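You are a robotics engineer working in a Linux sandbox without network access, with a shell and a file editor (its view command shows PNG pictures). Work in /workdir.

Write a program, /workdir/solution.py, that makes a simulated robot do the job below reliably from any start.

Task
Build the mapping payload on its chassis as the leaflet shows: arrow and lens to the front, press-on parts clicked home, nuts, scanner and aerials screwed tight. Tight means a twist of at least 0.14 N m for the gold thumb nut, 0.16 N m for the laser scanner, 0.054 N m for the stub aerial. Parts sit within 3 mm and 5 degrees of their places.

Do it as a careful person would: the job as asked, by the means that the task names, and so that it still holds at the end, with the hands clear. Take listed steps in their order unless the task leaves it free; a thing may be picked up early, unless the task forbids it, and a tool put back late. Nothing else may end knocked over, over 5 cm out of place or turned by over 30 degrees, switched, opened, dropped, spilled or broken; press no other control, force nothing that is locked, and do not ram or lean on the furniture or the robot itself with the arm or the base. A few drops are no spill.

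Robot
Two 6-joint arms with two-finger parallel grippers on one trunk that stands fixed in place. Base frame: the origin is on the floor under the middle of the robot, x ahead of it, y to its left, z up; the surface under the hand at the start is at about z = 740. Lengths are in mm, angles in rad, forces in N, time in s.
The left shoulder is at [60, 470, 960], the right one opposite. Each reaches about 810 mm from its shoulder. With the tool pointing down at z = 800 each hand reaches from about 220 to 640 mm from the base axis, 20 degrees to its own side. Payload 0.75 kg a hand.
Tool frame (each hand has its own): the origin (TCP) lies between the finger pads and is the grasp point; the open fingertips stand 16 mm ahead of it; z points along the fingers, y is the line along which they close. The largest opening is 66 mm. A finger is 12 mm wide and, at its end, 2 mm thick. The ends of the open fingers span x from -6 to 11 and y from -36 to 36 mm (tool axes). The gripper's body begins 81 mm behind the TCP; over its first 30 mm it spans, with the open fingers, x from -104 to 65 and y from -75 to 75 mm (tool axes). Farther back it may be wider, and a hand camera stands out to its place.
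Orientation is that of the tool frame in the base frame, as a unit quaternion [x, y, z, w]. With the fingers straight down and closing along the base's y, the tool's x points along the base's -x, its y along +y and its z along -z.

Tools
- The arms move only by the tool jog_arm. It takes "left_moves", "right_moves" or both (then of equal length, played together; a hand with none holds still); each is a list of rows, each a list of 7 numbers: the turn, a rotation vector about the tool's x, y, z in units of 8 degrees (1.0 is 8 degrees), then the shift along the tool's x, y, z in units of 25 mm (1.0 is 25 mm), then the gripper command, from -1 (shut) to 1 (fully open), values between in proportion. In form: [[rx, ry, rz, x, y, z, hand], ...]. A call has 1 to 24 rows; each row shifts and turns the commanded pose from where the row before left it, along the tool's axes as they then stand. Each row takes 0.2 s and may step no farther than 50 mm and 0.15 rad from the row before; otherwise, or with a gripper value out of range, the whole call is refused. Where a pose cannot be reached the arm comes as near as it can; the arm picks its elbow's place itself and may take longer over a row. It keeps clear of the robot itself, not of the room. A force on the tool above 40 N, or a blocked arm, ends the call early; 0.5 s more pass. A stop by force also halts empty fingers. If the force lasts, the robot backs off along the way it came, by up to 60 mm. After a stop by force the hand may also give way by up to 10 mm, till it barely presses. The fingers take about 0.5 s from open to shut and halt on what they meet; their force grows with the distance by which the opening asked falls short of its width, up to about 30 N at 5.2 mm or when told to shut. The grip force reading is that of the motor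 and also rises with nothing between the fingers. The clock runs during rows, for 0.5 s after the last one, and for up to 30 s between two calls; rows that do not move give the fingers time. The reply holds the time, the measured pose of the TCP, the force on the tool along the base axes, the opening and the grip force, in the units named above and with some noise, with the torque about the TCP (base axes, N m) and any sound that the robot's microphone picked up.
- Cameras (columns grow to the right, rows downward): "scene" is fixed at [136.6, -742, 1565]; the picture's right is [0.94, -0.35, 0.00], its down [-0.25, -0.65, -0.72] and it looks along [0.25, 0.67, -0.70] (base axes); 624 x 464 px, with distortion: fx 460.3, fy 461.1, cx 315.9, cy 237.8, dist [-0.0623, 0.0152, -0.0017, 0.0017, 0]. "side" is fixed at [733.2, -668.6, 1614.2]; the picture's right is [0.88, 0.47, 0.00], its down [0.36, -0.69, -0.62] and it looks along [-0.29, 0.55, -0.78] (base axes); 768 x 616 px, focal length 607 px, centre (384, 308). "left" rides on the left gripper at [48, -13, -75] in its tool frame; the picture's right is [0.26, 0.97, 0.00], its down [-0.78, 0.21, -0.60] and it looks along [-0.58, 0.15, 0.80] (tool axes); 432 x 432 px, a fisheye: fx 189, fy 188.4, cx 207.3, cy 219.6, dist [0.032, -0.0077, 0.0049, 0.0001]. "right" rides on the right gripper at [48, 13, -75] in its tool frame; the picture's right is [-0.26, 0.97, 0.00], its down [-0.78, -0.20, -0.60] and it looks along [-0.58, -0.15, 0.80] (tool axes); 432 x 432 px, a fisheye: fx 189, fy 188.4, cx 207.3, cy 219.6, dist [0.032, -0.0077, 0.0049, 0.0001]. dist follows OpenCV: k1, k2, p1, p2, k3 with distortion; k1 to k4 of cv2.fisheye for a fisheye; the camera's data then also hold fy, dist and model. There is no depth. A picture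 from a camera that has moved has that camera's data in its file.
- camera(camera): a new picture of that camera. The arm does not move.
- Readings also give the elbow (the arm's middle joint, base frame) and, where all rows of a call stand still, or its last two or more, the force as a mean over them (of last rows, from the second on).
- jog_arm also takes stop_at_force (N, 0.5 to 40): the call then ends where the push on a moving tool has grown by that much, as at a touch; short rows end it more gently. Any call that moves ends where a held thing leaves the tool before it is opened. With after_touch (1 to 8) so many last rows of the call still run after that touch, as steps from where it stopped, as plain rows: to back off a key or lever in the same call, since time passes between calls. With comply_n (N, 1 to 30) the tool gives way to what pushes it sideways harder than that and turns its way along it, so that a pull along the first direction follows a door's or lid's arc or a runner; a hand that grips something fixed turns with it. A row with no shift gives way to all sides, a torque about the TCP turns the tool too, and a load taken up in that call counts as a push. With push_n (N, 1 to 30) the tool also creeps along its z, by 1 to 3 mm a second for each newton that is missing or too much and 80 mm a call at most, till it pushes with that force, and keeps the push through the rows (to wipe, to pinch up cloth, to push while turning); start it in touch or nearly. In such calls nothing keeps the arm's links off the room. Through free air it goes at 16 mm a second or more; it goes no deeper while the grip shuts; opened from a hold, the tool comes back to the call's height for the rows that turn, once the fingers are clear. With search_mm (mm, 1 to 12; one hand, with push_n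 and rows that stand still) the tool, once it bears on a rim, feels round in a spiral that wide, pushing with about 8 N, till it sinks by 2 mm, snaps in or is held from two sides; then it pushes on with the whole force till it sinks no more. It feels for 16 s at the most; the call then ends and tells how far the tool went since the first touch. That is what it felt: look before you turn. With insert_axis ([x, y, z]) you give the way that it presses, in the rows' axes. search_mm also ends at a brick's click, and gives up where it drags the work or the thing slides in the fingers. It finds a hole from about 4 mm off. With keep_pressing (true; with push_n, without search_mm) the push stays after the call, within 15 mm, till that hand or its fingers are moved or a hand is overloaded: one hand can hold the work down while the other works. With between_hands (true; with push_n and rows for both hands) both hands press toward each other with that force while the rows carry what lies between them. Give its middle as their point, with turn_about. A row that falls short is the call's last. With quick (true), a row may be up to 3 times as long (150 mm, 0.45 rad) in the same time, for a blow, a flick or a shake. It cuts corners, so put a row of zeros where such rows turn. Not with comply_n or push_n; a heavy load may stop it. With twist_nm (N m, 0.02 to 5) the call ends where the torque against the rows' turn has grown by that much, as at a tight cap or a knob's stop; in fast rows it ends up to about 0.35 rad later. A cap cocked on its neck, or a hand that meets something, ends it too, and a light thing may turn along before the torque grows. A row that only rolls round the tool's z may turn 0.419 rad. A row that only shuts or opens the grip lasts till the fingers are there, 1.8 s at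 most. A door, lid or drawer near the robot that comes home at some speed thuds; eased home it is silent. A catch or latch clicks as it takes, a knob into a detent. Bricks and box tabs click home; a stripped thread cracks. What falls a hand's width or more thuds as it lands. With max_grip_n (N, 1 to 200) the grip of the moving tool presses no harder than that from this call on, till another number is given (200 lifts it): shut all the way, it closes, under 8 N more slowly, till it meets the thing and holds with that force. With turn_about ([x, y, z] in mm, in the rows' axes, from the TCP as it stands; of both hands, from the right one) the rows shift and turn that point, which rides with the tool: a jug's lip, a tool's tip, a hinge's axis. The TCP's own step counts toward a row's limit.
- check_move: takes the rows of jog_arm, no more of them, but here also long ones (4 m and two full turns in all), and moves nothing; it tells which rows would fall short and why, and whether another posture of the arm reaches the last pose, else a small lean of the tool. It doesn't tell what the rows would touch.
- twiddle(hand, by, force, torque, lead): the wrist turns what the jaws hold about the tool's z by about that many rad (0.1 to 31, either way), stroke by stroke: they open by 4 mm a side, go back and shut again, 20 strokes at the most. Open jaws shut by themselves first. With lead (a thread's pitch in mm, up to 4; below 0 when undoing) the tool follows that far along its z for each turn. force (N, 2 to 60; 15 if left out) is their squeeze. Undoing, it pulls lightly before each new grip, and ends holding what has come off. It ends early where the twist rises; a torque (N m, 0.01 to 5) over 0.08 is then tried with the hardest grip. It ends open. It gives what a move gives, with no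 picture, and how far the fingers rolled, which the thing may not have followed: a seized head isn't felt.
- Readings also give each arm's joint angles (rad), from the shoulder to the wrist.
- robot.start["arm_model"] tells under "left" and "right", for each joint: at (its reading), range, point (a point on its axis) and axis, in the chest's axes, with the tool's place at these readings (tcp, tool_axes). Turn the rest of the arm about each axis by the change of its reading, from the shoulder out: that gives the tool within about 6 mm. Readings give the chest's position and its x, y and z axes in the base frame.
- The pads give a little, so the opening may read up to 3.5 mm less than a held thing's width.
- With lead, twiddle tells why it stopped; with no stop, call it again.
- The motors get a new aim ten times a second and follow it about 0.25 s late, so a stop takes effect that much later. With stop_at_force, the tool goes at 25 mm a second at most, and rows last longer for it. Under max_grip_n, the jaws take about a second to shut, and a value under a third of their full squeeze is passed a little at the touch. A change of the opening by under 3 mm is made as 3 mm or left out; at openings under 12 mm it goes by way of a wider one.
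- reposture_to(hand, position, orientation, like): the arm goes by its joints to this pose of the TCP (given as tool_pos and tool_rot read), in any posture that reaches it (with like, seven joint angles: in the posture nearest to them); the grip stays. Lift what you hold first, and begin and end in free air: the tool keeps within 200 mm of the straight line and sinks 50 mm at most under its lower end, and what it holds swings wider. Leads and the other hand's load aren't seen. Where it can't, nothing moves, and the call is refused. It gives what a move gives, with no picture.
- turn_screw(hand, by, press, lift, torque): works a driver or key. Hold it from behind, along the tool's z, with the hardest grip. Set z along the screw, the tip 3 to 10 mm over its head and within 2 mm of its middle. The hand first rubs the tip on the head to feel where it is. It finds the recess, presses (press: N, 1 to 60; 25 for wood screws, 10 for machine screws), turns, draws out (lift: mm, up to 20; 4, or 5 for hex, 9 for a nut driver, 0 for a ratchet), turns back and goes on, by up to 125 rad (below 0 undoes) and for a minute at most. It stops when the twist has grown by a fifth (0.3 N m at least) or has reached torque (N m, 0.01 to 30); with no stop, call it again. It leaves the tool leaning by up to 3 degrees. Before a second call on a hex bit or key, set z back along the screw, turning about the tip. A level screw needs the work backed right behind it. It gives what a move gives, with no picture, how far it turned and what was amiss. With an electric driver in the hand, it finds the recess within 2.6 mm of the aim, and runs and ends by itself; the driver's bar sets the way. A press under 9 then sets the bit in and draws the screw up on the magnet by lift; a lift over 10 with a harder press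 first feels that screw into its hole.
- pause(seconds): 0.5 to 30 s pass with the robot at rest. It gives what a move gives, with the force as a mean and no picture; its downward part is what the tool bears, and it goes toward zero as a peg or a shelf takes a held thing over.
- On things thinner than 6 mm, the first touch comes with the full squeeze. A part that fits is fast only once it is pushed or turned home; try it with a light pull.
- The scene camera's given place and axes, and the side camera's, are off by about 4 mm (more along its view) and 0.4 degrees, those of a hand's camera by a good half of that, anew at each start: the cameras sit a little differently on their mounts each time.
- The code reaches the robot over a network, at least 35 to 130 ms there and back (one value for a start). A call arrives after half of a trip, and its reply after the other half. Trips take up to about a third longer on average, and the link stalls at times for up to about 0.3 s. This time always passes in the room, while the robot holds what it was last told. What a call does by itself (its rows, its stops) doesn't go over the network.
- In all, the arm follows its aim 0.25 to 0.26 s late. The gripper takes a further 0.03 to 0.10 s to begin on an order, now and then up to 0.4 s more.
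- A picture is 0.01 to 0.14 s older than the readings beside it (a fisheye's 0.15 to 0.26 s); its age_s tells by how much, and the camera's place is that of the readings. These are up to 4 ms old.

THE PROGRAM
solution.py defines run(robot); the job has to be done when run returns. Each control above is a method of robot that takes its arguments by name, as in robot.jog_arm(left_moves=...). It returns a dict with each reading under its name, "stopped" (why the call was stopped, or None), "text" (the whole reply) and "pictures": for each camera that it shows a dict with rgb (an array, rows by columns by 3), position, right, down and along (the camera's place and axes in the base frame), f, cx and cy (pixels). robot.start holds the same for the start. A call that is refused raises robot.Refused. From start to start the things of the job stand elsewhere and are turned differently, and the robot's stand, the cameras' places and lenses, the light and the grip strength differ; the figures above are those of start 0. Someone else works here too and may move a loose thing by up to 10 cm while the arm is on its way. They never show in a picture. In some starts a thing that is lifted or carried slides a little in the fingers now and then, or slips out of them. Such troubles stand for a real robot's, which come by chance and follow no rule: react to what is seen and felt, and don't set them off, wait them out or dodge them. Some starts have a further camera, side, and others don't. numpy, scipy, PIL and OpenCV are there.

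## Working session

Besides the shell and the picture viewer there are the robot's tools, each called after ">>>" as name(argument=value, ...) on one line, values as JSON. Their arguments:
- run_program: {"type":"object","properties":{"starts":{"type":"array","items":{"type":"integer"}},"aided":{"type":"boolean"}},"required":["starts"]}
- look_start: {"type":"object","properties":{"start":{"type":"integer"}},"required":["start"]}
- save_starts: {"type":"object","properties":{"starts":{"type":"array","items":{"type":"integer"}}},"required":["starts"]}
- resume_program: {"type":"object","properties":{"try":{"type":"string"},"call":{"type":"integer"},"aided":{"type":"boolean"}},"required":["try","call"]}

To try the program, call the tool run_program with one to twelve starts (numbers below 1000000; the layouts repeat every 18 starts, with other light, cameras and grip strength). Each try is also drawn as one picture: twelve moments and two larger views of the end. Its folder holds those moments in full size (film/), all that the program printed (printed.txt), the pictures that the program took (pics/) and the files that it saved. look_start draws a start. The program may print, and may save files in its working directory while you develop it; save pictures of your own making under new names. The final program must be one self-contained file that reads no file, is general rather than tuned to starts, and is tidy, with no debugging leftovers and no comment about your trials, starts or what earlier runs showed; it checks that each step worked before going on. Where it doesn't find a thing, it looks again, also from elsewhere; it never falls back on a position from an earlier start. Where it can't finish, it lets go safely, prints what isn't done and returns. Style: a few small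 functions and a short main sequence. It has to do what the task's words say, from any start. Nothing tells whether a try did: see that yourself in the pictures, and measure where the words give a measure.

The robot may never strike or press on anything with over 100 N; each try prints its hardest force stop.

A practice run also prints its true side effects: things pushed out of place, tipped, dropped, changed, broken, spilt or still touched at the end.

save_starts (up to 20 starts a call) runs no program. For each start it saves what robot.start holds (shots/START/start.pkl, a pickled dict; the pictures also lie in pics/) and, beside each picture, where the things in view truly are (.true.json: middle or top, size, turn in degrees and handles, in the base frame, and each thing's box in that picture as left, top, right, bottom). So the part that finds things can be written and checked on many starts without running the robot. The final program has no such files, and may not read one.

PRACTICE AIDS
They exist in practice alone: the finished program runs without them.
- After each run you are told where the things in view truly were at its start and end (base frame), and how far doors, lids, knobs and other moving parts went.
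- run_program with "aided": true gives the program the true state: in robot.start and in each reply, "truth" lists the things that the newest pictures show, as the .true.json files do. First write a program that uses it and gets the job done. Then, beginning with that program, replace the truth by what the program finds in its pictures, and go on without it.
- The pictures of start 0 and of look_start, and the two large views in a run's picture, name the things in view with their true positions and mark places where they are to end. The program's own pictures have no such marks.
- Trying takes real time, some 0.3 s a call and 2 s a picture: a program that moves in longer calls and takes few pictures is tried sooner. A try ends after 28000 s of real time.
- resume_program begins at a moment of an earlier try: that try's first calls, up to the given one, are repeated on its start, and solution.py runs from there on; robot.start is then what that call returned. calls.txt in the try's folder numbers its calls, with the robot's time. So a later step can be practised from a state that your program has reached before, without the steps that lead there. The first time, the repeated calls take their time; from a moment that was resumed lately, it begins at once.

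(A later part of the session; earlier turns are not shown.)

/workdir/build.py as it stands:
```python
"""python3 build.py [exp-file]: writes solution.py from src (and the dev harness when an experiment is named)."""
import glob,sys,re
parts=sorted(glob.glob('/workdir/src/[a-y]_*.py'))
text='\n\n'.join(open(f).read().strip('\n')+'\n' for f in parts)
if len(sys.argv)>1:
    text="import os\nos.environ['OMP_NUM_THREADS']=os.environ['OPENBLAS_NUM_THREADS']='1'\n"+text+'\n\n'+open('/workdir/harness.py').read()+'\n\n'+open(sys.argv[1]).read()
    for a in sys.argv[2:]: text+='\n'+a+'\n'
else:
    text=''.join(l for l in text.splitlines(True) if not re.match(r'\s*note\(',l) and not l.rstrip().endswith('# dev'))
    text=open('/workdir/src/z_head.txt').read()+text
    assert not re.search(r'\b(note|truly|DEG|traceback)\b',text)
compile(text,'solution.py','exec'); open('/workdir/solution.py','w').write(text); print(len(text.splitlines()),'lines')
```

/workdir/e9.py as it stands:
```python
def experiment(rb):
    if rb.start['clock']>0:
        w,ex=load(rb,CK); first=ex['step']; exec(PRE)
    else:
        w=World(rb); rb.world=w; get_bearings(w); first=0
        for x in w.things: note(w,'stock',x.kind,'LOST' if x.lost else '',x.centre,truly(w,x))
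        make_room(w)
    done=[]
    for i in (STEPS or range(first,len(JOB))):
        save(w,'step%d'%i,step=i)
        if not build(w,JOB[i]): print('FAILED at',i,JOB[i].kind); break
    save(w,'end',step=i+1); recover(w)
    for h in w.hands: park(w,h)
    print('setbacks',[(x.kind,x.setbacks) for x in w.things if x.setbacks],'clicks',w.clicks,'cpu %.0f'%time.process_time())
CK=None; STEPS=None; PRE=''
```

```bash
cd /workdir && cat src/j_screw.py
```

```text
# ----------------------------------------------------------------------------
# Screwing: strokes about the upright axis of the thread, with the tool leaning as need be
# ----------------------------------------------------------------------------

Thread = collections.namedtuple("Thread", "pitch turns beyond twist squeeze")
THREADS = {"nut": Thread(0.8, 6, 0.3, 0.14, 200), "scanner": Thread(1.27, 3, 0.12, 0.16, 14), "aerial": Thread(0.7, 3, 0.3, 0.054, 200)}


def about(point, degrees):
    return shift(*point) @ turn("z", degrees) @ shift(*-point)


def swing(hand, tool, pivot, start, end, push=None):
    """Turns a tool pose about an upright axis from one angle to another."""
    angles = start + (end - start) * eased(int(abs(end - start) / 7.4) + (4 if abs(end - start) > 15 else 2))
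    path = np.array([hand.joints_for(about(pivot, angle) @ tool) for angle in angles])
    if np.abs(np.diff([hand.joints, *path], axis=0)).max() > 1:
        raise Setback(f"the {hand.side} wrist cannot turn that far")
    hand.lead(path, 0, push)


def scope(hand, pivot, most):
    """How far, up to most degrees, the tool can be turned clockwise about an upright axis before the arm comes to a limit."""
    angles = np.arange(15, most + 1, 5)
    joints = np.array([hand.joints_for(about(pivot, -angle) @ hand.pose) for angle in angles])
    return angles[np.cumprod((leeway(joints) > -0.06) & (joints[:, 2] > LOWEST[2] + 0.06))[1:].sum()]


def twist(hand):
    """The torque against a clockwise turn about the upright, as the wrist feels it."""
    return hand.torque @ hand.pose[:3, 2] / hand.pose[2, 2]


def regrip(fitting, hold, angle, width, looking):
    """Opens the fingers, takes them back by an angle and shuts them on the part again."""
    world, thing, hand = fitting.world, fitting.thing, fitting.hand
    hand.anchor()
    hand.grip(width + 10)
    swing(hand, thing.pose @ hold.grip.pose, thing.pose[:3, 3], -angle, 0)
    world.doubt[thing.slot, thing.slot] += spread(0, 0.3, 0, 0)
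    if looking and fitting.look() < 0.2:
        raise Setback(f"the {thing.kind} has left its thread")
    if not settle(hand, thing.pose @ hold.grip.pose, 1.4, 1.6):
        raise Setback(f"the fingers do not get round the {thing.kind}")
    hand.grip(0, max_grip_n=THREADS[thing.kind].squeeze)
    if abs(hand.gap - width) > 4:
        raise Setback(f"the fingers missed the {thing.kind}")


def stroke(fitting, most, easy):
    """Turns the part by up to most degrees; near the end of the thread bit by bit, feeling for the twist to rise.

    Returns the angle, and how often the twist was enough. The twists of easy running are added to easy."""
    thing, hand, thread = fitting.thing, fitting.hand, THREADS[fitting.thing.kind]
    tool, pivot, angle, firm = hand.pose, thing.pose[:3, 3], 0.0, 0
    hand.goal, push, most = hand.joints, bent(hand, pivot, 3), scope(hand, pivot, most)
    while angle < most - 4 and not (angle and hand.stopped):
        running = 360 * (thread.turns - thing.turns) - 20
        step = min(max(running, 13), most - angle)
        swing(hand, tool, pivot, -angle, -angle - step, push)
        angle, thing.turns = angle + step, thing.turns + step / 360
        note(fitting.world, "stroke", thing.turns, "twist", twist(hand), twist(hand) - np.median(easy), difference(about(pivot, -angle) @ tool, hand.pose) * DEG, hand.force, hand.gap)
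        if running > 13:
            easy.append(twist(hand))
        elif twist(hand) - np.median(easy) > 1.15 * thread.twist:
            firm, most = firm + 1, min(most, angle + 39)
    if hand.stopped and (running > 13 or norm(hand.force) > 30):
        raise Setback(f"the {hand.side} arm was held up")
    return angle, firm


def screw(fitting, hold):
    """Turns a part that stands on its thread, stroke by stroke, till it is tight and the pads slip on it."""
    world, thing, hand, thread = fitting.world, fitting.thing, fitting.hand, THREADS[fitting.thing.kind]
    world.attach(thing, fitting.base, shift(z=fitting.offset[2]) @ fitting.seat, spread(0.3, 1.0, 0.5, 0.1))
    hand.load, width, easy, firm = None, hand.gap, [0.05], 0
    for count in itertools.count():
        angle, felt = stroke(fitting, hold.stroke, easy)
        firm += felt
        if thing.turns > thread.turns + (thread.beyond if firm > 2 else 2.5):
            break
        thing.place = shift(z=-np.clip(fitting.offset[2], 0, thread.pitch * angle / 360)) @ thing.place
        regrip(fitting, hold, angle, width, count % 2 == 0)
    hand.anchor()
    hand.grip(width + 10, max_grip_n=200)
    let_go(world, hand, 0)
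    if fitting.look() < 0.2 or fitting.offset[2] > (4.2 if firm > 2 else 1.5):
        thing.turns = thread.turns
        raise Setback(f"the {thing.kind} does not get tight")
```

```bash
cd /workdir && cp -r src src_043 && python3 build.py e9.py
```

```text
2519 lines
```

>>> run_program(starts=[94,95,96,97,98,99,100,101,104,106,107,110], aided=true)

```text
start 94: the program ran to its end; ended at 2533 s after 1659 calls; force stops 0; side effects: none; picture: runs/044_start94/film.png
truly, at the start (base frame, mm): sensor deck middle [601.0, 413.0, 780.0], turned 104.0 degrees; red heat sink middle [299.0, 46.0, 749.0], turned -67.0 degrees; orange motion sensor middle [433.0, 177.0, 750.0], turned 42.0 degrees; blue bridge middle [605.0, -198.0, 767.0], turned 15.0 degrees; blue damper middle [248.0, 115.0, 748.0], turned 93.0 degrees; blue damper middle [383.0, 193.0, 748.0], turned -128.0 degrees; blue damper middle [474.0, 162.0, 748.0], turned -79.0 degrees; blue damper middle [353.0, -23.0, 748.0], turned 70.0 degrees; computer board middle [421.0, 278.0, 748.0], turned 91.0 degrees; small fan middle [433.0, 360.0, 746.0], turned 145.0 degrees; white camera middle [292.0, -371.0, 751.0], turned 159.0 degrees; gold thumb nut middle [573.0, -291.0, 746.0], turned -115.0 degrees; gold thumb nut middle [437.0, -343.0, 746.0], turned -127.0 degrees; laser scanner middle [556.0, -424.0, 766.0], turned -93.0 degrees; red data drive middle [474.0, -166.0, 746.0], turned 43.0 degrees; stub aerial middle [522.0, -301.0, 787.0], turned -90.0 degrees
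truly, at the end (base frame, mm): sensor deck middle [505.0, 0.0, 814.0], turned -90.0 degrees; red heat sink middle [505.0, 0.0, 805.0], turned -90.0 degrees; orange motion sensor middle [506.0, 78.0, 796.0], turned -90.0 degrees; blue bridge middle [506.0, 0.0, 813.0], turned 90.0 degrees; blue damper middle [486.0, -96.0, 777.0], turned -105.0 degrees; blue damper middle [486.0, 96.0, 777.0], turned 85.0 degrees; blue damper middle [524.0, 96.0, 777.0], turned 126.0 degrees; blue damper middle [524.0, -96.0, 777.0], turned -113.0 degrees; computer board middle [505.0, 0.0, 795.0], turned 90.0 degrees; small fan middle [505.0, 0.0, 816.0], turned 0.0 degrees; white camera middle [497.0, -79.0, 801.0], turned -88.0 degrees; gold thumb nut middle [505.0, -56.0, 839.0], turned -157.0 degrees; gold thumb nut middle [505.0, 56.0, 839.0], turned -123.0 degrees; laser scanner middle [506.0, 0.0, 858.0], turned -64.0 degrees; red data drive middle [451.0, 0.0, 788.0], turned 90.0 degrees; stub aerial middle [563.0, 62.0, 810.0], turned -37.0 degrees
Setback: the damper is not where it was.
setbacks [('damper', 1)] clicks 0 cpu 106

start 95: the program ran to its end; ended at 2550 s after 1703 calls; force stops 0; side effects: none; picture: runs/044_start95/film.png
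truly, at the start (base frame, mm): sensor deck middle [631.0, 209.0, 774.0], turned -177.0 degrees; red heat sink middle [307.0, 165.0, 749.0], turned -165.0 degrees; orange motion sensor middle [383.0, 324.0, 750.0], turned -22.0 degrees; blue bridge middle [580.0, -388.0, 767.0], turned 177.0 degrees; blue damper middle [563.0, 376.0, 748.0], turned -157.0 degrees; blue damper middle [479.0, 286.0, 748.0], turned 4.0 degrees; blue damper middle [353.0, 283.0, 748.0], turned 11.0 degrees; blue damper middle [286.0, -111.0, 748.0], turned -52.0 degrees; computer board middle [304.0, 4.0, 748.0], turned -106.0 degrees; small fan middle [591.0, 463.0, 746.0], turned 144.0 degrees; white camera middle [547.0, -208.0, 751.0], turned 30.0 degrees; gold thumb nut middle [431.0, -270.0, 746.0], turned -97.0 degrees; gold thumb nut middle [337.0, -372.0, 746.0], turned -96.0 degrees; laser scanner middle [496.0, -502.0, 766.0], turned -126.0 degrees; red data drive middle [373.0, -248.0, 746.0], turned 0.0 degrees; stub aerial middle [472.0, -351.0, 787.0], turned -90.0 degrees
truly, at the end (base frame, mm): sensor deck middle [455.0, -50.0, 814.0], turned -90.0 degrees; red heat sink middle [455.0, -51.0, 805.0], turned -91.0 degrees; orange motion sensor middle [455.0, 28.0, 796.0], turned -90.0 degrees; blue bridge middle [455.0, -50.0, 813.0], turned -90.0 degrees; blue damper middle [474.0, -146.0, 777.0], turned -107.0 degrees; blue damper middle [436.0, -146.0, 777.0], turned 152.0 degrees; blue damper middle [436.0, 46.0, 777.0], turned 95.0 degrees; blue damper middle [474.0, 46.0, 777.0], turned 180.0 degrees; computer board middle [455.0, -50.0, 795.0], turned -91.0 degrees; small fan middle [455.0, -51.0, 816.0], turned 0.0 degrees; white camera middle [447.0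, -128.0, 801.0], turned -90.0 degrees; gold thumb nut middle [455.0, 6.0, 839.0], turned 174.0 degrees; gold thumb nut middle [455.0, -106.0, 839.0], turned -3.0 degrees; laser scanner middle [455.0, -50.0, 858.0], turned 55.0 degrees; red data drive middle [401.0, -50.0, 788.0], turned 90.0 degrees; stub aerial middle [513.0, 12.0, 810.0], turned -156.0 degrees
Setback: the damper lies askew in the fingers.
Setback: the marker does not click.
Setback: the marker lies askew in the fingers.
setbacks [('damper', 1), ('marker', 2)] clicks 0 cpu 114

start 96: the program ran to its end; ended at 2384 s after 1579 calls; force stops 0; side effects: none; picture: runs/044_start96/film.png
truly, at the start (base frame, mm): sensor deck middle [616.0, 322.0, 771.0], turned 89.0 degrees; red heat sink middle [342.0, 262.0, 749.0], turned 42.0 degrees; orange motion sensor middle [434.0, 271.0, 750.0], turned 25.0 degrees; blue bridge middle [615.0, -339.0, 767.0], turned 81.0 degrees; blue damper middle [307.0, 113.0, 748.0], turned 92.0 degrees; blue damper middle [428.0, 405.0, 748.0], turned 98.0 degrees; blue damper middle [565.0, 83.0, 748.0], turned 10.0 degrees; blue damper middle [609.0, 41.0, 748.0], turned -172.0 degrees; computer board middle [308.0, -38.0, 748.0], turned 18.0 degrees; small fan middle [228.0, 120.0, 746.0], turned -96.0 degrees; white camera middle [513.0, -322.0, 751.0], turned -97.0 degrees; gold thumb nut middle [421.0, -224.0, 746.0], turned 168.0 degrees; gold thumb nut middle [324.0, -261.0, 746.0], turned -121.0 degrees; laser scanner middle [317.0, -329.0, 766.0], turned -58.0 degrees; red data drive middle [238.0, -431.0, 746.0], turned -52.0 degrees; stub aerial middle [472.0, -301.0, 787.0], turned -90.0 degrees
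truly, at the end (base frame, mm): sensor deck middle [455.0, 0.0, 814.0], turned -90.0 degrees; red heat sink middle [455.0, 0.0, 805.0], turned 90.0 degrees; orange motion sensor middle [455.0, 78.0, 796.0], turned -90.0 degrees; blue bridge middle [455.0, -1.0, 813.0], turned 90.0 degrees; blue damper middle [436.0, 96.0, 777.0], turned 82.0 degrees; blue damper middle [436.0, -96.0, 777.0], turned 154.0 degrees; blue damper middle [474.0, 96.0, 777.0], turned 83.0 degrees; blue damper middle [474.0, -96.0, 777.0], turned -89.0 degrees; computer board middle [455.0, 0.0, 795.0], turned -90.0 degrees; small fan middle [455.0, 0.0, 816.0], turned 0.0 degrees; white camera middle [447.0, -78.0, 801.0], turned -90.0 degrees; gold thumb nut middle [455.0, -56.0, 839.0], turned -32.0 degrees; gold thumb nut middle [455.0, 56.0, 839.0], turned -21.0 degrees; laser scanner middle [455.0, -1.0, 858.0], turned -116.0 degrees; red data drive middle [401.0, 0.0, 788.0], turned 91.0 degrees; stub aerial middle [513.0, 62.0, 810.0], turned -119.0 degrees
setbacks [] clicks 0 cpu 103

start 97: the program ran to its end; ended at 2695 s after 1709 calls; force stops 0; side effects: none; picture: runs/044_start97/film.png
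truly, at the start (base frame, mm): sensor deck middle [599.0, 397.0, 779.0], turned 92.0 degrees; red heat sink middle [595.0, 152.0, 749.0], turned 77.0 degrees; orange motion sensor middle [415.0, 222.0, 750.0], turned -8.0 degrees; blue bridge middle [583.0, -105.0, 767.0], turned -150.0 degrees; blue damper middle [305.0, 509.0, 748.0], turned -104.0 degrees; blue damper middle [397.0, 507.0, 748.0], turned -32.0 degrees; blue damper middle [511.0, 536.0, 748.0], turned -68.0 degrees; blue damper middle [574.0, 222.0, 748.0], turned -179.0 degrees; computer board middle [334.0, 294.0, 748.0], turned -140.0 degrees; small fan middle [472.0, 262.0, 746.0], turned -124.0 degrees; white camera middle [685.0, -231.0, 751.0], turned -100.0 degrees; gold thumb nut middle [443.0, -147.0, 746.0], turned -96.0 degrees; gold thumb nut middle [353.0, -289.0, 746.0], turned -122.0 degrees; laser scanner middle [445.0, -405.0, 766.0], turned -61.0 degrees; red data drive middle [315.0, -18.0, 746.0], turned 169.0 degrees; stub aerial middle [472.0, -251.0, 787.0], turned -90.0 degrees
truly, at the end (base frame, mm): sensor deck middle [455.0, 50.0, 814.0], turned -90.0 degrees; red heat sink middle [455.0, 51.0, 805.0], turned 90.0 degrees; orange motion sensor middle [455.0, 129.0, 796.0], turned -90.0 degrees; blue bridge middle [455.0, 50.0, 813.0], turned -90.0 degrees; blue damper middle [474.0, -46.0, 777.0], turned -60.0 degrees; blue damper middle [436.0, 146.0, 777.0], turned -5.0 degrees; blue damper middle [436.0, -46.0, 777.0], turned 100.0 degrees; blue damper middle [474.0, 146.0, 777.0], turned 59.0 degrees; computer board middle [455.0, 50.0, 795.0], turned -90.0 degrees; white camera middle [447.0, -28.0, 801.0], turned -90.0 degrees; gold thumb nut middle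 [455.0, 106.0, 839.0], turned 168.0 degrees; gold thumb nut middle [455.0, -6.0, 839.0], turned -23.0 degrees; laser scanner middle [455.0, 50.0, 858.0], turned 8.0 degrees; red data drive middle [401.0, 50.0, 788.0], turned 90.0 degrees; stub aerial middle [513.0, 112.0, 810.0], turned 88.0 degrees; marker ball middle [399.0, 162.0, 811.0], turned -9.0 degrees
setbacks [] clicks 0 cpu 107

start 98: the program ran to its end; ended at 3014 s after 1920 calls; force stops 0; side effects: none; picture: runs/044_start98/film.png
truly, at the start (base frame, mm): sensor deck middle [528.0, 402.0, 783.0], turned 92.0 degrees; red heat sink middle [424.0, 345.0, 749.0], turned 40.0 degrees; orange motion sensor middle [342.0, 450.0, 750.0], turned -161.0 degrees; blue bridge middle [714.0, -199.0, 767.0], turned 96.0 degrees; blue damper middle [421.0, 257.0, 748.0], turned -148.0 degrees; blue damper middle [316.0, 79.0, 748.0], turned 31.0 degrees; blue damper middle [345.0, -62.0, 748.0], turned 153.0 degrees; blue damper middle [337.0, 28.0, 748.0], turned -119.0 degrees; computer board middle [573.0, 122.0, 748.0], turned -62.0 degrees; small fan middle [629.0, 325.0, 746.0], turned 52.0 degrees; white camera middle [585.0, -204.0, 751.0], turned -148.0 degrees; gold thumb nut middle [437.0, -113.0, 746.0], turned -77.0 degrees; gold thumb nut middle [534.0, -326.0, 746.0], turned 24.0 degrees; laser scanner middle [330.0, -317.0, 766.0], turned -115.0 degrees; red data drive middle [411.0, -196.0, 746.0], turned -174.0 degrees; stub aerial middle [472.0, -251.0, 787.0], turned -90.0 degrees
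truly, at the end (base frame, mm): sensor deck middle [455.0, 50.0, 814.0], turned -90.0 degrees; red heat sink middle [455.0, 50.0, 805.0], turned 90.0 degrees; orange motion sensor middle [455.0, 129.0, 796.0], turned -90.0 degrees; blue bridge middle [455.0, 51.0, 813.0], turned -90.0 degrees; blue damper middle [474.0, 146.0, 777.0], turned 71.0 degrees; blue damper middle [436.0, 146.0, 777.0], turned 106.0 degrees; blue damper middle [474.0, -46.0, 777.0], turned -123.0 degrees; blue damper middle [436.0, -46.0, 777.0], turned -116.0 degrees; computer board middle [455.0, 50.0, 795.0], turned -90.0 degrees; small fan middle [455.0, 50.0, 816.0], turned 0.0 degrees; white camera middle [447.0, -28.0, 801.0], turned -90.0 degrees; gold thumb nut middle [455.0, -6.0, 839.0], turned -129.0 degrees; gold thumb nut middle [455.0, 106.0, 839.0], turned 29.0 degrees; laser scanner middle [455.0, 51.0, 858.0], turned 66.0 degrees; red data drive middle [401.0, 50.0, 788.0], turned 91.0 degrees; stub aerial middle [513.0, 112.0, 810.0], turned 90.0 degrees
Setback: the damper is not where it was.
Setback: the fingers missed the marker.
Setback: the marker is nowhere to be seen.
Setback: the marker is nowhere to be seen.
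setbacks [('damper', 1), ('marker', 3)] clicks 0 cpu 144

start 99: the program ran to its end; ended at 2957 s after 1858 calls; force stops 0; side effects: none; picture: runs/044_start99/film.png
truly, at the start (base frame, mm): sensor deck middle [600.0, 335.0, 783.0], turned -90.0 degrees; red heat sink middle [429.0, 576.0, 749.0], turned -131.0 degrees; orange motion sensor middle [301.0, 84.0, 750.0], turned -80.0 degrees; blue bridge middle [319.0, -365.0, 767.0], turned 96.0 degrees; blue damper middle [720.0, 309.0, 748.0], turned 157.0 degrees; blue damper middle [688.0, 249.0, 748.0], turned -25.0 degrees; blue damper middle [364.0, 393.0, 748.0], turned 20.0 degrees; blue damper middle [646.0, 136.0, 748.0], turned -92.0 degrees; computer board middle [497.0, 260.0, 748.0], turned 143.0 degrees; small fan middle [450.0, 341.0, 746.0], turned -70.0 degrees; white camera middle [386.0, -58.0, 751.0], turned 80.0 degrees; gold thumb nut middle [496.0, -176.0, 746.0], turned -72.0 degrees; gold thumb nut middle [358.0, -157.0, 746.0], turned 63.0 degrees; laser scanner middle [456.0, -357.0, 766.0], turned -62.0 degrees; red data drive middle [687.0, -179.0, 746.0], turned -94.0 degrees; stub aerial middle [522.0, -251.0, 787.0], turned -90.0 degrees
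truly, at the end (base frame, mm): sensor deck middle [505.0, 50.0, 814.0], turned -90.0 degrees; red heat sink middle [505.0, 50.0, 805.0], turned -90.0 degrees; orange motion sensor middle [505.0, 129.0, 796.0], turned -90.0 degrees; blue bridge middle [505.0, 50.0, 813.0], turned 90.0 degrees; blue damper middle [524.0, -46.0, 777.0], turned -87.0 degrees; blue damper middle [486.0, 146.0, 777.0], turned 72.0 degrees; blue damper middle [486.0, -46.0, 777.0], turned 41.0 degrees; blue damper middle [524.0, 146.0, 777.0], turned 89.0 degrees; computer board middle [505.0, 50.0, 795.0], turned 90.0 degrees; small fan middle [505.0, 50.0, 816.0], turned 90.0 degrees; white camera middle [497.0, -28.0, 801.0], turned -90.0 degrees; gold thumb nut middle [505.0, -6.0, 839.0], turned -26.0 degrees; gold thumb nut middle [505.0, 106.0, 839.0], turned 128.0 degrees; laser scanner middle [505.0, 50.0, 858.0], turned -122.0 degrees; red data drive middle [451.0, 50.0, 788.0], turned 91.0 degrees; stub aerial middle [563.0, 112.0, 810.0], turned -25.0 degrees
Setback: the damper is not where it was.
setbacks [('damper', 1)] clicks 0 cpu 108

start 100: the program ran to its end; ended at 3141 s after 2085 calls; force stops 0; side effects: none; picture: runs/044_start100/film.png
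truly, at the start (base frame, mm): sensor deck middle [645.0, 381.0, 782.0], turned 93.0 degrees; red heat sink middle [344.0, 228.0, 749.0], turned 108.0 degrees; orange motion sensor middle [491.0, 402.0, 750.0], turned -146.0 degrees; blue bridge middle [683.0, -156.0, 767.0], turned -59.0 degrees; blue damper middle [551.0, 333.0, 748.0], turned 153.0 degrees; blue damper middle [551.0, 471.0, 748.0], turned 80.0 degrees; blue damper middle [333.0, 453.0, 748.0], turned 86.0 degrees; blue damper middle [470.0, 172.0, 748.0], turned 168.0 degrees; computer board middle [407.0, -51.0, 748.0], turned 79.0 degrees; small fan middle [666.0, 98.0, 746.0], turned 88.0 degrees; white camera middle [431.0, -265.0, 751.0], turned -32.0 degrees; gold thumb nut middle [507.0, -311.0, 746.0], turned -62.0 degrees; gold thumb nut middle [399.0, -316.0, 746.0], turned -65.0 degrees; laser scanner middle [387.0, -442.0, 766.0], turned -121.0 degrees; red data drive middle [456.0, -197.0, 746.0], turned 62.0 degrees; stub aerial middle [572.0, -301.0, 787.0], turned -90.0 degrees
truly, at the end (base frame, mm): sensor deck middle [555.0, 0.0, 814.0], turned -90.0 degrees; red heat sink middle [555.0, 0.0, 805.0], turned -90.0 degrees; orange motion sensor middle [556.0, 79.0, 796.0], turned -90.0 degrees; blue bridge middle [555.0, 0.0, 813.0], turned -90.0 degrees; blue damper middle [536.0, 96.0, 777.0], turned 149.0 degrees; blue damper middle [574.0, -96.0, 777.0], turned -86.0 degrees; blue damper middle [536.0, -96.0, 777.0], turned 19.0 degrees; blue damper middle [574.0, 96.0, 777.0], turned 121.0 degrees; computer board middle [555.0, 0.0, 795.0], turned 90.0 degrees; small fan middle [555.0, 0.0, 816.0], turned 91.0 degrees; white camera middle [547.0, -78.0, 801.0],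 turned -90.0 degrees; gold thumb nut middle [555.0, -56.0, 839.0], turned 10.0 degrees; gold thumb nut middle [555.0, 56.0, 839.0], turned 156.0 degrees; laser scanner middle [555.0, 0.0, 858.0], turned -122.0 degrees; red data drive middle [501.0, 0.0, 788.0], turned 90.0 degrees; stub aerial middle [613.0, 62.0, 810.0], turned 162.0 degrees
Setback: the damper lies askew in the fingers.
setbacks [('damper', 1)] clicks 0 cpu 115

start 101: the program ran to its end; ended at 2151 s after 1426 calls; force stops 0; side effects: none; picture: runs/044_start101/film.png
truly, at the start (base frame, mm): sensor deck middle [619.0, 170.0, 780.0], turned -42.0 degrees; red heat sink middle [431.0, 30.0, 749.0], turned 9.0 degrees; orange motion sensor middle [290.0, 63.0, 750.0], turned -26.0 degrees; blue bridge middle [604.0, -391.0, 767.0], turned -54.0 degrees; blue damper middle [293.0, 105.0, 748.0], turned 20.0 degrees; blue damper middle [523.0, -2.0, 748.0], turned -64.0 degrees; blue damper middle [410.0, 141.0, 748.0], turned 70.0 degrees; blue damper middle [288.0, -199.0, 748.0], turned 160.0 degrees; computer board middle [357.0, 254.0, 748.0], turned 120.0 degrees; small fan middle [580.0, -31.0, 746.0], turned -50.0 degrees; white camera middle [510.0, -599.0, 751.0], turned 90.0 degrees; gold thumb nut middle [302.0, -407.0, 746.0], turned -58.0 degrees; gold thumb nut middle [438.0, -390.0, 746.0], turned -84.0 degrees; laser scanner middle [333.0, -478.0, 766.0], turned -96.0 degrees; red data drive middle [389.0, -356.0, 746.0], turned 6.0 degrees; stub aerial middle [472.0, -451.0, 787.0], turned -90.0 degrees
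truly, at the end (base frame, mm): sensor deck middle [455.0, -150.0, 814.0], turned -90.0 degrees; red heat sink middle [455.0, -150.0, 805.0], turned 90.0 degrees; orange motion sensor middle [455.0, -71.0, 796.0], turned -90.0 degrees; blue bridge middle [455.0, -150.0, 813.0], turned 90.0 degrees; blue damper middle [436.0, -246.0, 777.0], turned -41.0 degrees; blue damper middle [474.0, -54.0, 777.0], turned 89.0 degrees; blue damper middle [436.0, -54.0, 777.0], turned 163.0 degrees; blue damper middle [474.0, -246.0, 777.0], turned -75.0 degrees; computer board middle [455.0, -150.0, 795.0], turned 90.0 degrees; small fan middle [455.0, -150.0, 816.0], turned 0.0 degrees; white camera middle [447.0, -228.0, 801.0], turned -90.0 degrees; gold thumb nut middle [455.0, -94.0, 839.0], turned 44.0 degrees; gold thumb nut middle [455.0, -206.0, 839.0], turned 4.0 degrees; laser scanner middle [455.0, -150.0, 858.0], turned 82.0 degrees; red data drive middle [401.0, -150.0, 788.0], turned 91.0 degrees; stub aerial middle [513.0, -88.0, 810.0], turned -51.0 degrees
Setback: the damper lies askew in the fingers.
setbacks [('damper', 1)] clicks 0 cpu 102

start 104: the program ran to its end; ended at 2518 s after 1718 calls; force stops 0; side effects: none; picture: runs/044_start104/film.png
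truly, at the start (base frame, mm): sensor deck middle [673.0, 316.0, 780.0], turned -32.0 degrees; red heat sink middle [316.0, 362.0, 749.0], turned -98.0 degrees; orange motion sensor middle [526.0, 203.0, 750.0], turned 75.0 degrees; blue bridge middle [623.0, -327.0, 767.0], turned 66.0 degrees; blue damper middle [561.0, 162.0, 748.0], turned -164.0 degrees; blue damper middle [655.0, 94.0, 748.0], turned 123.0 degrees; blue damper middle [509.0, 277.0, 748.0], turned -53.0 degrees; blue damper middle [389.0, 51.0, 748.0], turned 58.0 degrees; computer board middle [312.0, 239.0, 748.0], turned -165.0 degrees; small fan middle [324.0, 54.0, 746.0], turned -18.0 degrees; white camera middle [349.0, -14.0, 751.0], turned -127.0 degrees; gold thumb nut middle [369.0, -181.0, 746.0], turned -78.0 degrees; gold thumb nut middle [464.0, -406.0, 746.0], turned -92.0 degrees; laser scanner middle [396.0, -419.0, 766.0], turned -101.0 degrees; red data drive middle [395.0, -288.0, 746.0], turned 102.0 degrees; stub aerial middle [522.0, -301.0, 787.0], turned -90.0 degrees
truly, at the end (base frame, mm): sensor deck middle [505.0, 0.0, 814.0], turned -90.0 degrees; red heat sink middle [505.0, 0.0, 805.0], turned 90.0 degrees; orange motion sensor middle [505.0, 79.0, 796.0], turned -89.0 degrees; blue bridge middle [505.0, 0.0, 813.0], turned 90.0 degrees; blue damper middle [524.0, 96.0, 777.0], turned 125.0 degrees; blue damper middle [524.0, -96.0, 777.0], turned -77.0 degrees; blue damper middle [486.0, -96.0, 777.0], turned 105.0 degrees; blue damper middle [486.0, 96.0, 777.0], turned 73.0 degrees; computer board middle [505.0, 0.0, 795.0], turned -90.0 degrees; small fan middle [505.0, 0.0, 816.0], turned 0.0 degrees; white camera middle [497.0, -78.0, 801.0],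 turned -89.0 degrees; gold thumb nut middle [505.0, -56.0, 839.0], turned 164.0 degrees; gold thumb nut middle [505.0, 56.0, 839.0], turned -178.0 degrees; laser scanner middle [505.0, 0.0, 858.0], turned -103.0 degrees; red data drive middle [451.0, 0.0, 788.0], turned 91.0 degrees; stub aerial middle [563.0, 62.0, 810.0], turned -173.0 degrees
setbacks [] clicks 0 cpu 105

start 106: the program ran to its end; ended at 3146 s after 2101 calls; force stops 0; side effects: none; picture: runs/044_start106/film.png
truly, at the start (base frame, mm): sensor deck middle [731.0, 248.0, 777.0], turned -10.0 degrees; red heat sink middle [412.0, 366.0, 749.0], turned 50.0 degrees; orange motion sensor middle [522.0, 331.0, 750.0], turned 124.0 degrees; blue bridge middle [683.0, -146.0, 767.0], turned -48.0 degrees; blue damper middle [439.0, 225.0, 748.0], turned 5.0 degrees; blue damper middle [463.0, 71.0, 748.0], turned -76.0 degrees; blue damper middle [588.0, 131.0, 748.0], turned -137.0 degrees; blue damper middle [615.0, 410.0, 748.0], turned 115.0 degrees; computer board middle [383.0, 80.0, 748.0], turned 167.0 degrees; small fan middle [522.0, 421.0, 746.0], turned -117.0 degrees; white camera middle [725.0, -330.0, 751.0], turned -89.0 degrees; gold thumb nut middle [533.0, -318.0, 746.0], turned -80.0 degrees; gold thumb nut middle [534.0, -395.0, 746.0], turned -112.0 degrees; laser scanner middle [402.0, -397.0, 766.0], turned 28.0 degrees; red data drive middle [642.0, -264.0, 746.0], turned -130.0 degrees; stub aerial middle [572.0, -351.0, 787.0], turned -90.0 degrees
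truly, at the end (base frame, mm): sensor deck middle [555.0, -50.0, 814.0], turned -90.0 degrees; red heat sink middle [555.0, -51.0, 805.0], turned 90.0 degrees; orange motion sensor middle [555.0, 28.0, 796.0], turned -90.0 degrees; blue bridge middle [555.0, -50.0, 813.0], turned -90.0 degrees; blue damper middle [574.0, -146.0, 777.0], turned 114.0 degrees; blue damper middle [536.0, 46.0, 777.0], turned -180.0 degrees; blue damper middle [574.0, 46.0, 777.0], turned 136.0 degrees; blue damper middle [536.0, -146.0, 777.0], turned -107.0 degrees; computer board middle [555.0, -50.0, 795.0], turned 90.0 degrees; small fan middle [555.0, -51.0, 816.0], turned -91.0 degrees; white camera middle [547.0, -129.0, 801.0], turned -89.0 degrees; gold thumb nut middle [555.0, 6.0, 839.0], turned -33.0 degrees; gold thumb nut middle [555.0, -106.0, 839.0], turned -56.0 degrees; laser scanner middle [555.0, -50.0, 858.0], turned 146.0 degrees; red data drive middle [501.0, -50.0, 788.0], turned 90.0 degrees; stub aerial middle [613.0, 12.0, 810.0], turned -152.0 degrees
Setback: the nut slipped out of the fingers.
Setback: the scanner slipped out of the fingers.
setbacks [('scanner', 1), ('nut', 1)] clicks 0 cpu 116

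start 107: the program ran to its end; ended at 3556 s after 2345 calls; force stops 0; side effects: none; picture: runs/044_start107/film.png
truly, at the start (base frame, mm): sensor deck middle [659.0, 197.0, 783.0], turned 93.0 degrees; red heat sink middle [455.0, 186.0, 749.0], turned 11.0 degrees; orange motion sensor middle [552.0, 118.0, 750.0], turned 12.0 degrees; blue bridge middle [632.0, -198.0, 767.0], turned -175.0 degrees; blue damper middle [550.0, 316.0, 748.0], turned -168.0 degrees; blue damper middle [349.0, 130.0, 748.0], turned -61.0 degrees; blue damper middle [387.0, 256.0, 748.0], turned 95.0 degrees; blue damper middle [424.0, 47.0, 748.0], turned 16.0 degrees; computer board middle [550.0, 189.0, 748.0], turned -61.0 degrees; small fan middle [519.0, 368.0, 746.0], turned 110.0 degrees; white camera middle [432.0, -508.0, 751.0], turned -140.0 degrees; gold thumb nut middle [395.0, -285.0, 746.0], turned -109.0 degrees; gold thumb nut middle [503.0, -292.0, 746.0], turned 99.0 degrees; laser scanner middle [413.0, -378.0, 766.0], turned -93.0 degrees; red data drive middle [669.0, -417.0, 746.0], turned -164.0 degrees; stub aerial middle [572.0, -351.0, 787.0], turned -90.0 degrees
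truly, at the end (base frame, mm): sensor deck middle [555.0, -50.0, 814.0], turned -90.0 degrees; red heat sink middle [555.0, -50.0, 805.0], turned 90.0 degrees; orange motion sensor middle [555.0, 29.0, 796.0], turned -90.0 degrees; blue bridge middle [555.0, -50.0, 813.0], turned -90.0 degrees; blue damper middle [536.0, -146.0, 777.0], turned 164.0 degrees; blue damper middle [536.0, 46.0, 777.0], turned 148.0 degrees; blue damper middle [574.0, 46.0, 777.0], turned 139.0 degrees; computer board middle [555.0, -50.0, 795.0], turned 90.0 degrees; small fan middle [555.0, -50.0, 816.0], turned -91.0 degrees; white camera middle [547.0, -128.0, 801.0], turned -90.0 degrees; gold thumb nut middle [555.0, -106.0, 839.0], turned 28.0 degrees; gold thumb nut middle [555.0, 6.0, 839.0], turned 162.0 degrees; laser scanner middle [555.0, -50.0, 858.0], turned -112.0 degrees; red data drive middle [501.0, -50.0, 788.0], turned 90.0 degrees; stub aerial middle [613.0, 12.0, 810.0], turned -162.0 degrees; marker ball middle [499.0, -162.0, 839.0], turned 104.0 degrees
Setback: the deck did not stay as it was put.
Setback: the deck slipped out of the fingers.
Setback: the board slipped out of the fingers.
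Setback: the board is not where it was.
Setback: the board did not stay as it was put.
Setback: the marker does not click.
Setback: the marker does not click.
setbacks [('deck', 2), ('board', 3), ('marker', 2)] clicks 0 cpu 153

start 110: the program ran to its end; ended at 2488 s after 1630 calls; force stops 0; side effects: none; picture: runs/044_start110/film.png
truly, at the start (base frame, mm): sensor deck middle [559.0, 369.0, 779.0], turned 92.0 degrees; red heat sink middle [270.0, 201.0, 749.0], turned -88.0 degrees; orange motion sensor middle [477.0, 432.0, 750.0], turned 46.0 degrees; blue bridge middle [515.0, -225.0, 767.0], turned -17.0 degrees; blue damper middle [604.0, 188.0, 748.0], turned -56.0 degrees; blue damper middle [316.0, 40.0, 748.0], turned -49.0 degrees; blue damper middle [226.0, 288.0, 748.0], turned -71.0 degrees; blue damper middle [575.0, -96.0, 748.0], turned 69.0 degrees; computer board middle [448.0, 141.0, 748.0], turned -138.0 degrees; small fan middle [473.0, 236.0, 746.0], turned -163.0 degrees; white camera middle [384.0, -285.0, 751.0], turned -112.0 degrees; gold thumb nut middle [317.0, -286.0, 746.0], turned -103.0 degrees; gold thumb nut middle [331.0, -359.0, 746.0], turned 157.0 degrees; laser scanner middle [529.0, -458.0, 766.0], turned -96.0 degrees; red data drive middle [240.0, -28.0, 746.0], turned 117.0 degrees; stub aerial middle [472.0, -351.0, 787.0], turned -90.0 degrees
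truly, at the end (base frame, mm): sensor deck middle [455.0, -50.0, 814.0], turned -90.0 degrees; red heat sink middle [455.0, -50.0, 805.0], turned 90.0 degrees; orange motion sensor middle [455.0, 29.0, 796.0], turned -90.0 degrees; blue bridge middle [455.0, -50.0, 813.0], turned 90.0 degrees; blue damper middle [474.0, -146.0, 777.0], turned 34.0 degrees; blue damper middle [474.0, 46.0, 777.0], turned 76.0 degrees; blue damper middle [436.0, -146.0, 777.0], turned 151.0 degrees; blue damper middle [436.0, 46.0, 777.0], turned -152.0 degrees; computer board middle [455.0, -50.0, 795.0], turned -90.0 degrees; small fan middle [455.0, -50.0, 816.0], turned 180.0 degrees; white camera middle [447.0, -128.0, 801.0], turned -90.0 degrees; gold thumb nut middle [455.0, -106.0, 839.0], turned 27.0 degrees; gold thumb nut middle [455.0, 6.0, 839.0], turned -77.0 degrees; laser scanner middle [455.0, -50.0, 858.0], turned -32.0 degrees; red data drive middle [401.0, -50.0, 788.0], turned 91.0 degrees; stub aerial middle [513.0, 12.0, 810.0], turned 135.0 degrees
Setback: the damper lies askew in the fingers.
Setback: the damper is not where it was.
setbacks [('damper', 1), ('damper', 1)] clicks 0 cpu 106
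```

```bash
cd /workdir && ls runs/044_start107 runs/044_start107/film && cat src/k_job.py
```

```text
runs/044_start107:
calls.txt
ck_end.pkl
ck_step0.pkl
ck_step1.pkl
ck_step10.pkl
ck_step11.pkl
ck_step12.pkl
ck_step13.pkl
ck_step14.pkl
ck_step15.pkl
ck_step16.pkl
ck_step17.pkl
ck_step18.pkl
ck_step2.pkl
ck_step3.pkl
ck_step4.pkl
ck_step5.pkl
ck_step6.pkl
ck_step7.pkl
ck_step8.pkl
ck_step9.pkl
film
film.png
log.pkl
notes.txt
pics
printed.txt
solution.py

runs/044_start107/film:
00_0s.png
01_85s.png
02_171s.png
03_340s.png
04_664s.png
05_910s.png
06_1242s.png
07_1530s.png
08_2094s.png
09_2855s.png
10_3166s.png
11_3556s.png
# ----------------------------------------------------------------------------
# The job: each part, what it goes on, its seat there, and how far above the seat it meets the rim
# ----------------------------------------------------------------------------

Step = collections.namedtuple("Step", "kind base seat rim")
JOB = (
    [Step("damper", "chassis", shift(x, y, PLATE_Z), 6) for x, y in DAMPER_PINS]
    + [Step("deck", "chassis", shift(z=PLATE_Z + 17), 5.8),
       Step("board", "deck", shift(z=3.3), 4.6),
       Step("heat sink", "board", shift(z=9.5), 6.7),
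       Step("fan", "heat sink", shift(z=14), 4),
       Step("camera", "deck", shift(0, -78, 3.3), 4.5),
       Step("motion sensor", "deck", shift(0, 79, 3.3), 4.5),
       Step("bridge", "deck", shift(z=3.3), 58.6)]
    + [Step("nut", "bridge", shift(0, y, 46), 13) for y in DECK_STUDS]
    + [Step("scanner", "bridge", shift(z=46), 7.5),
       Step("drive", "chassis", shift(-54, 0, PLATE_Z), 11.7)]
    + [Step("marker", "chassis", shift(x, y, PLATE_Z + height), 6) for x, y, height in POSTS]
    + [Step("aerial", "chassis", shift(x, y, PLATE_Z + 3.7), 7.3) for x, y in AERIAL_STUDS])


def misfit(fitting):
    """How far the released part is seen to be off its seat at the worst, sideways and upward."""
    thing, seat = fitting.thing, fitting.base.pose @ fitting.seat
    points = thing.shape.points * ([1, 1, 1] if SYMMETRY.get(thing.kind, 360) else [0, 0, 1])
    misses = carry(thing.pose, points) - carry(seat, points)
    note(fitting.world, "misfit", norm(misses[:, :2]).max(), misses[:, 2].max(), truly(fitting.world, thing))
    return norm(misses[:, :2]).max(), misses[:, 2].max()


def press(fitting):
    """Presses a part that is in its opening home, lets go, and sees to it that it sits."""
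    world, thing, hand = fitting.world, fitting.thing, fitting.hand
    clicking, rolling = thing.kind in CLICKING, thing.kind == "marker"
    force_home(world, hand, thing.pose[:3, 3], 24 if rolling else 15 * clicking, 1, 2.8 if rolling else 9)
    if rolling and not fitting.snapped:
        raise Setback(f"the {thing.kind} does not click")
    let_go(world, hand)
    seen = fitting.look()
    across, up = misfit(fitting)
    if not (clicking and fitting.snapped) and (seen < 0.25 or across > 4.5 or (up > 6 and not clicking)):
        raise Setback(f"the {thing.kind} is not on its seat")
    if clicking and not fitting.snapped:
        push_on(world, thing, 33, 1)
    for part in reversed([part for part in world.built if part.kind in CLICKING]):
        if world.clicks < 0:
            push_on(world, part, 24, 0)
    if clicking and not fitting.snapped:
        raise Setback(f"the {thing.kind} is not yet home")


def in_opening(thing, seat, rim):
    """Whether a part already stands in its opening, the right way round; one that was screwed on is given more doubt."""
    misses = np.array([difference(seat @ variant, thing.pose) for variant in variants(thing.kind)]) / (2.2 if thing.turns > 0.5 else 1)
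    return norm(misses[0, :2]) < 3.5 and -3 < misses[0, 2] < min(rim, 9) and norm(misses[:, 3:]).min() < 0.2


def base_of(world, step):
    return next(part for part in world.things if part.kind == step.base)


def install(world, thing, step):
    base = base_of(world, step)
    locate(world, thing)
    goal = (Turning if step.kind in THREADS else Station)(world, thing, base.pose @ step.seat, 8).check()
    placed = step.kind not in LOOSE_FITS and in_opening(thing, goal.pose, step.rim)
    hold = goal.hold(*lowest(goal.cost)) if placed else bring(world, thing, goal)
    if placed:
        grasp(world, thing, hold, 8)
    fitting = Fitting(world, thing, base, step.seat @ inverse(goal.pose) @ hold.part, step.rim)
    if not placed:
        thing.turns = 0.0
        fitting.enter()
    if step.kind in THREADS:
        screw(fitting, hold)
    else:
        press(fitting)
    world.attach(thing, base, fitting.seat, spread(0.5, 0.6, 0.4, 0.4))
    world.built.append(thing)
    fitting.look()


def recover(world):
    """Frees both hands: what they hold goes back on the table."""
    for hand in world.hands:
        for _ in range(3):
                if not hand.load and hand.opening == 0 and hand.gap > 1.5:
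                    hand.grip(hand.gap + 12, max_grip_n=200)
                if not parked(hand):
                    glide(hand, shift(z=np.clip(950 - hand.pose[2, 3], 0, 70)) @ hand.pose, free=False)
                if hand.load:
                    look(world, hand, hand.load)
                    put_aside(world, hand)
                break


def seat_on_chassis(kind):
    step = next(step for step in JOB if step.kind == kind)
    return step.seat if step.base == "chassis" else seat_on_chassis(step.base) @ step.seat


def hemmed_in(world, thing):
    """Whether a low part lies behind the chassis, where the hands will not get at it past the payload."""
    x, y, z = carry(inverse(world.chassis.pose), thing.centre)
    return not thing.lost and thing.kind in GRIPS and thing.kind != "damper" and x > 70 and abs(y) < 150 and z < 20


def fetch(world, thing):
    """Brings a part that is hard to get at to an open spot."""
    locate(world, thing)
    leg = next_leg(world, thing, Station(world, thing, world.chassis.pose @ seat_on_chassis(thing.kind), 8), direct=False)
    note(world, "PLAN room", thing.kind, leg.cost, leg.take.hand.side, (leg.take.part @ leg.take.grip.pose)[:3, 2], leg.put.part[:3, 3])
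    if 8 < leg.cost < np.inf:
        take(world, thing, leg.take)
        set_down(world, thing, leg.put)


def attempt(action, world, thing, *details):
    """Does something with a part and tells whether that worked; if not, the hands are freed for another try."""
    try:
        action(world, thing, *details)
        return True
    except Exception as setback:
        note(world, "SETBACK", setback, "" if isinstance(setback, Setback) else traceback.format_exc()[-900:])
        print(f"Setback: {setback}.")
    thing.setbacks += 1
    recover(world)
    return False


def make_room(world):
    """Clears the low parts from behind the chassis, before the payload hides them."""
    for thing in world.things * 2:
        if hemmed_in(world, thing):
            attempt(fetch, world, thing)


def part_for(world, step):
    """The loose part nearest to a seat; one that gives trouble makes way for its like, unless it is on that seat."""
    seat = (base_of(world, step).pose @ step.seat)[:2, 3]
    ways = {part: norm(part.centre[:2] - seat) for part in world.things if part.kind == step.kind and part not in world.built}
    return min(ways, key=lambda part: ways[part] + 200 * (part.setbacks // 3) * (ways[part] > 10))


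def build(world, step):
    """Builds one part in, with several tries; tells whether that worked."""
    for hand in world.hands:
        hand.clicks = 0
    return any(attempt(install, world, part_for(world, step), step) for _ in range(12))


def run(robot):
    world, left = World(robot), list(JOB)
    try:
        get_bearings(world)
        make_room(world)
        while left and build(world, left[0]):
            left.pop(0)
    except Exception as setback:
        print(f"Stopped: {setback}.")
    recover(world)
    for hand in world.hands:
            park(world, hand)
    print("Not built in: " + ", ".join(step.kind for step in left) + "." if left else "The payload is built.")
```

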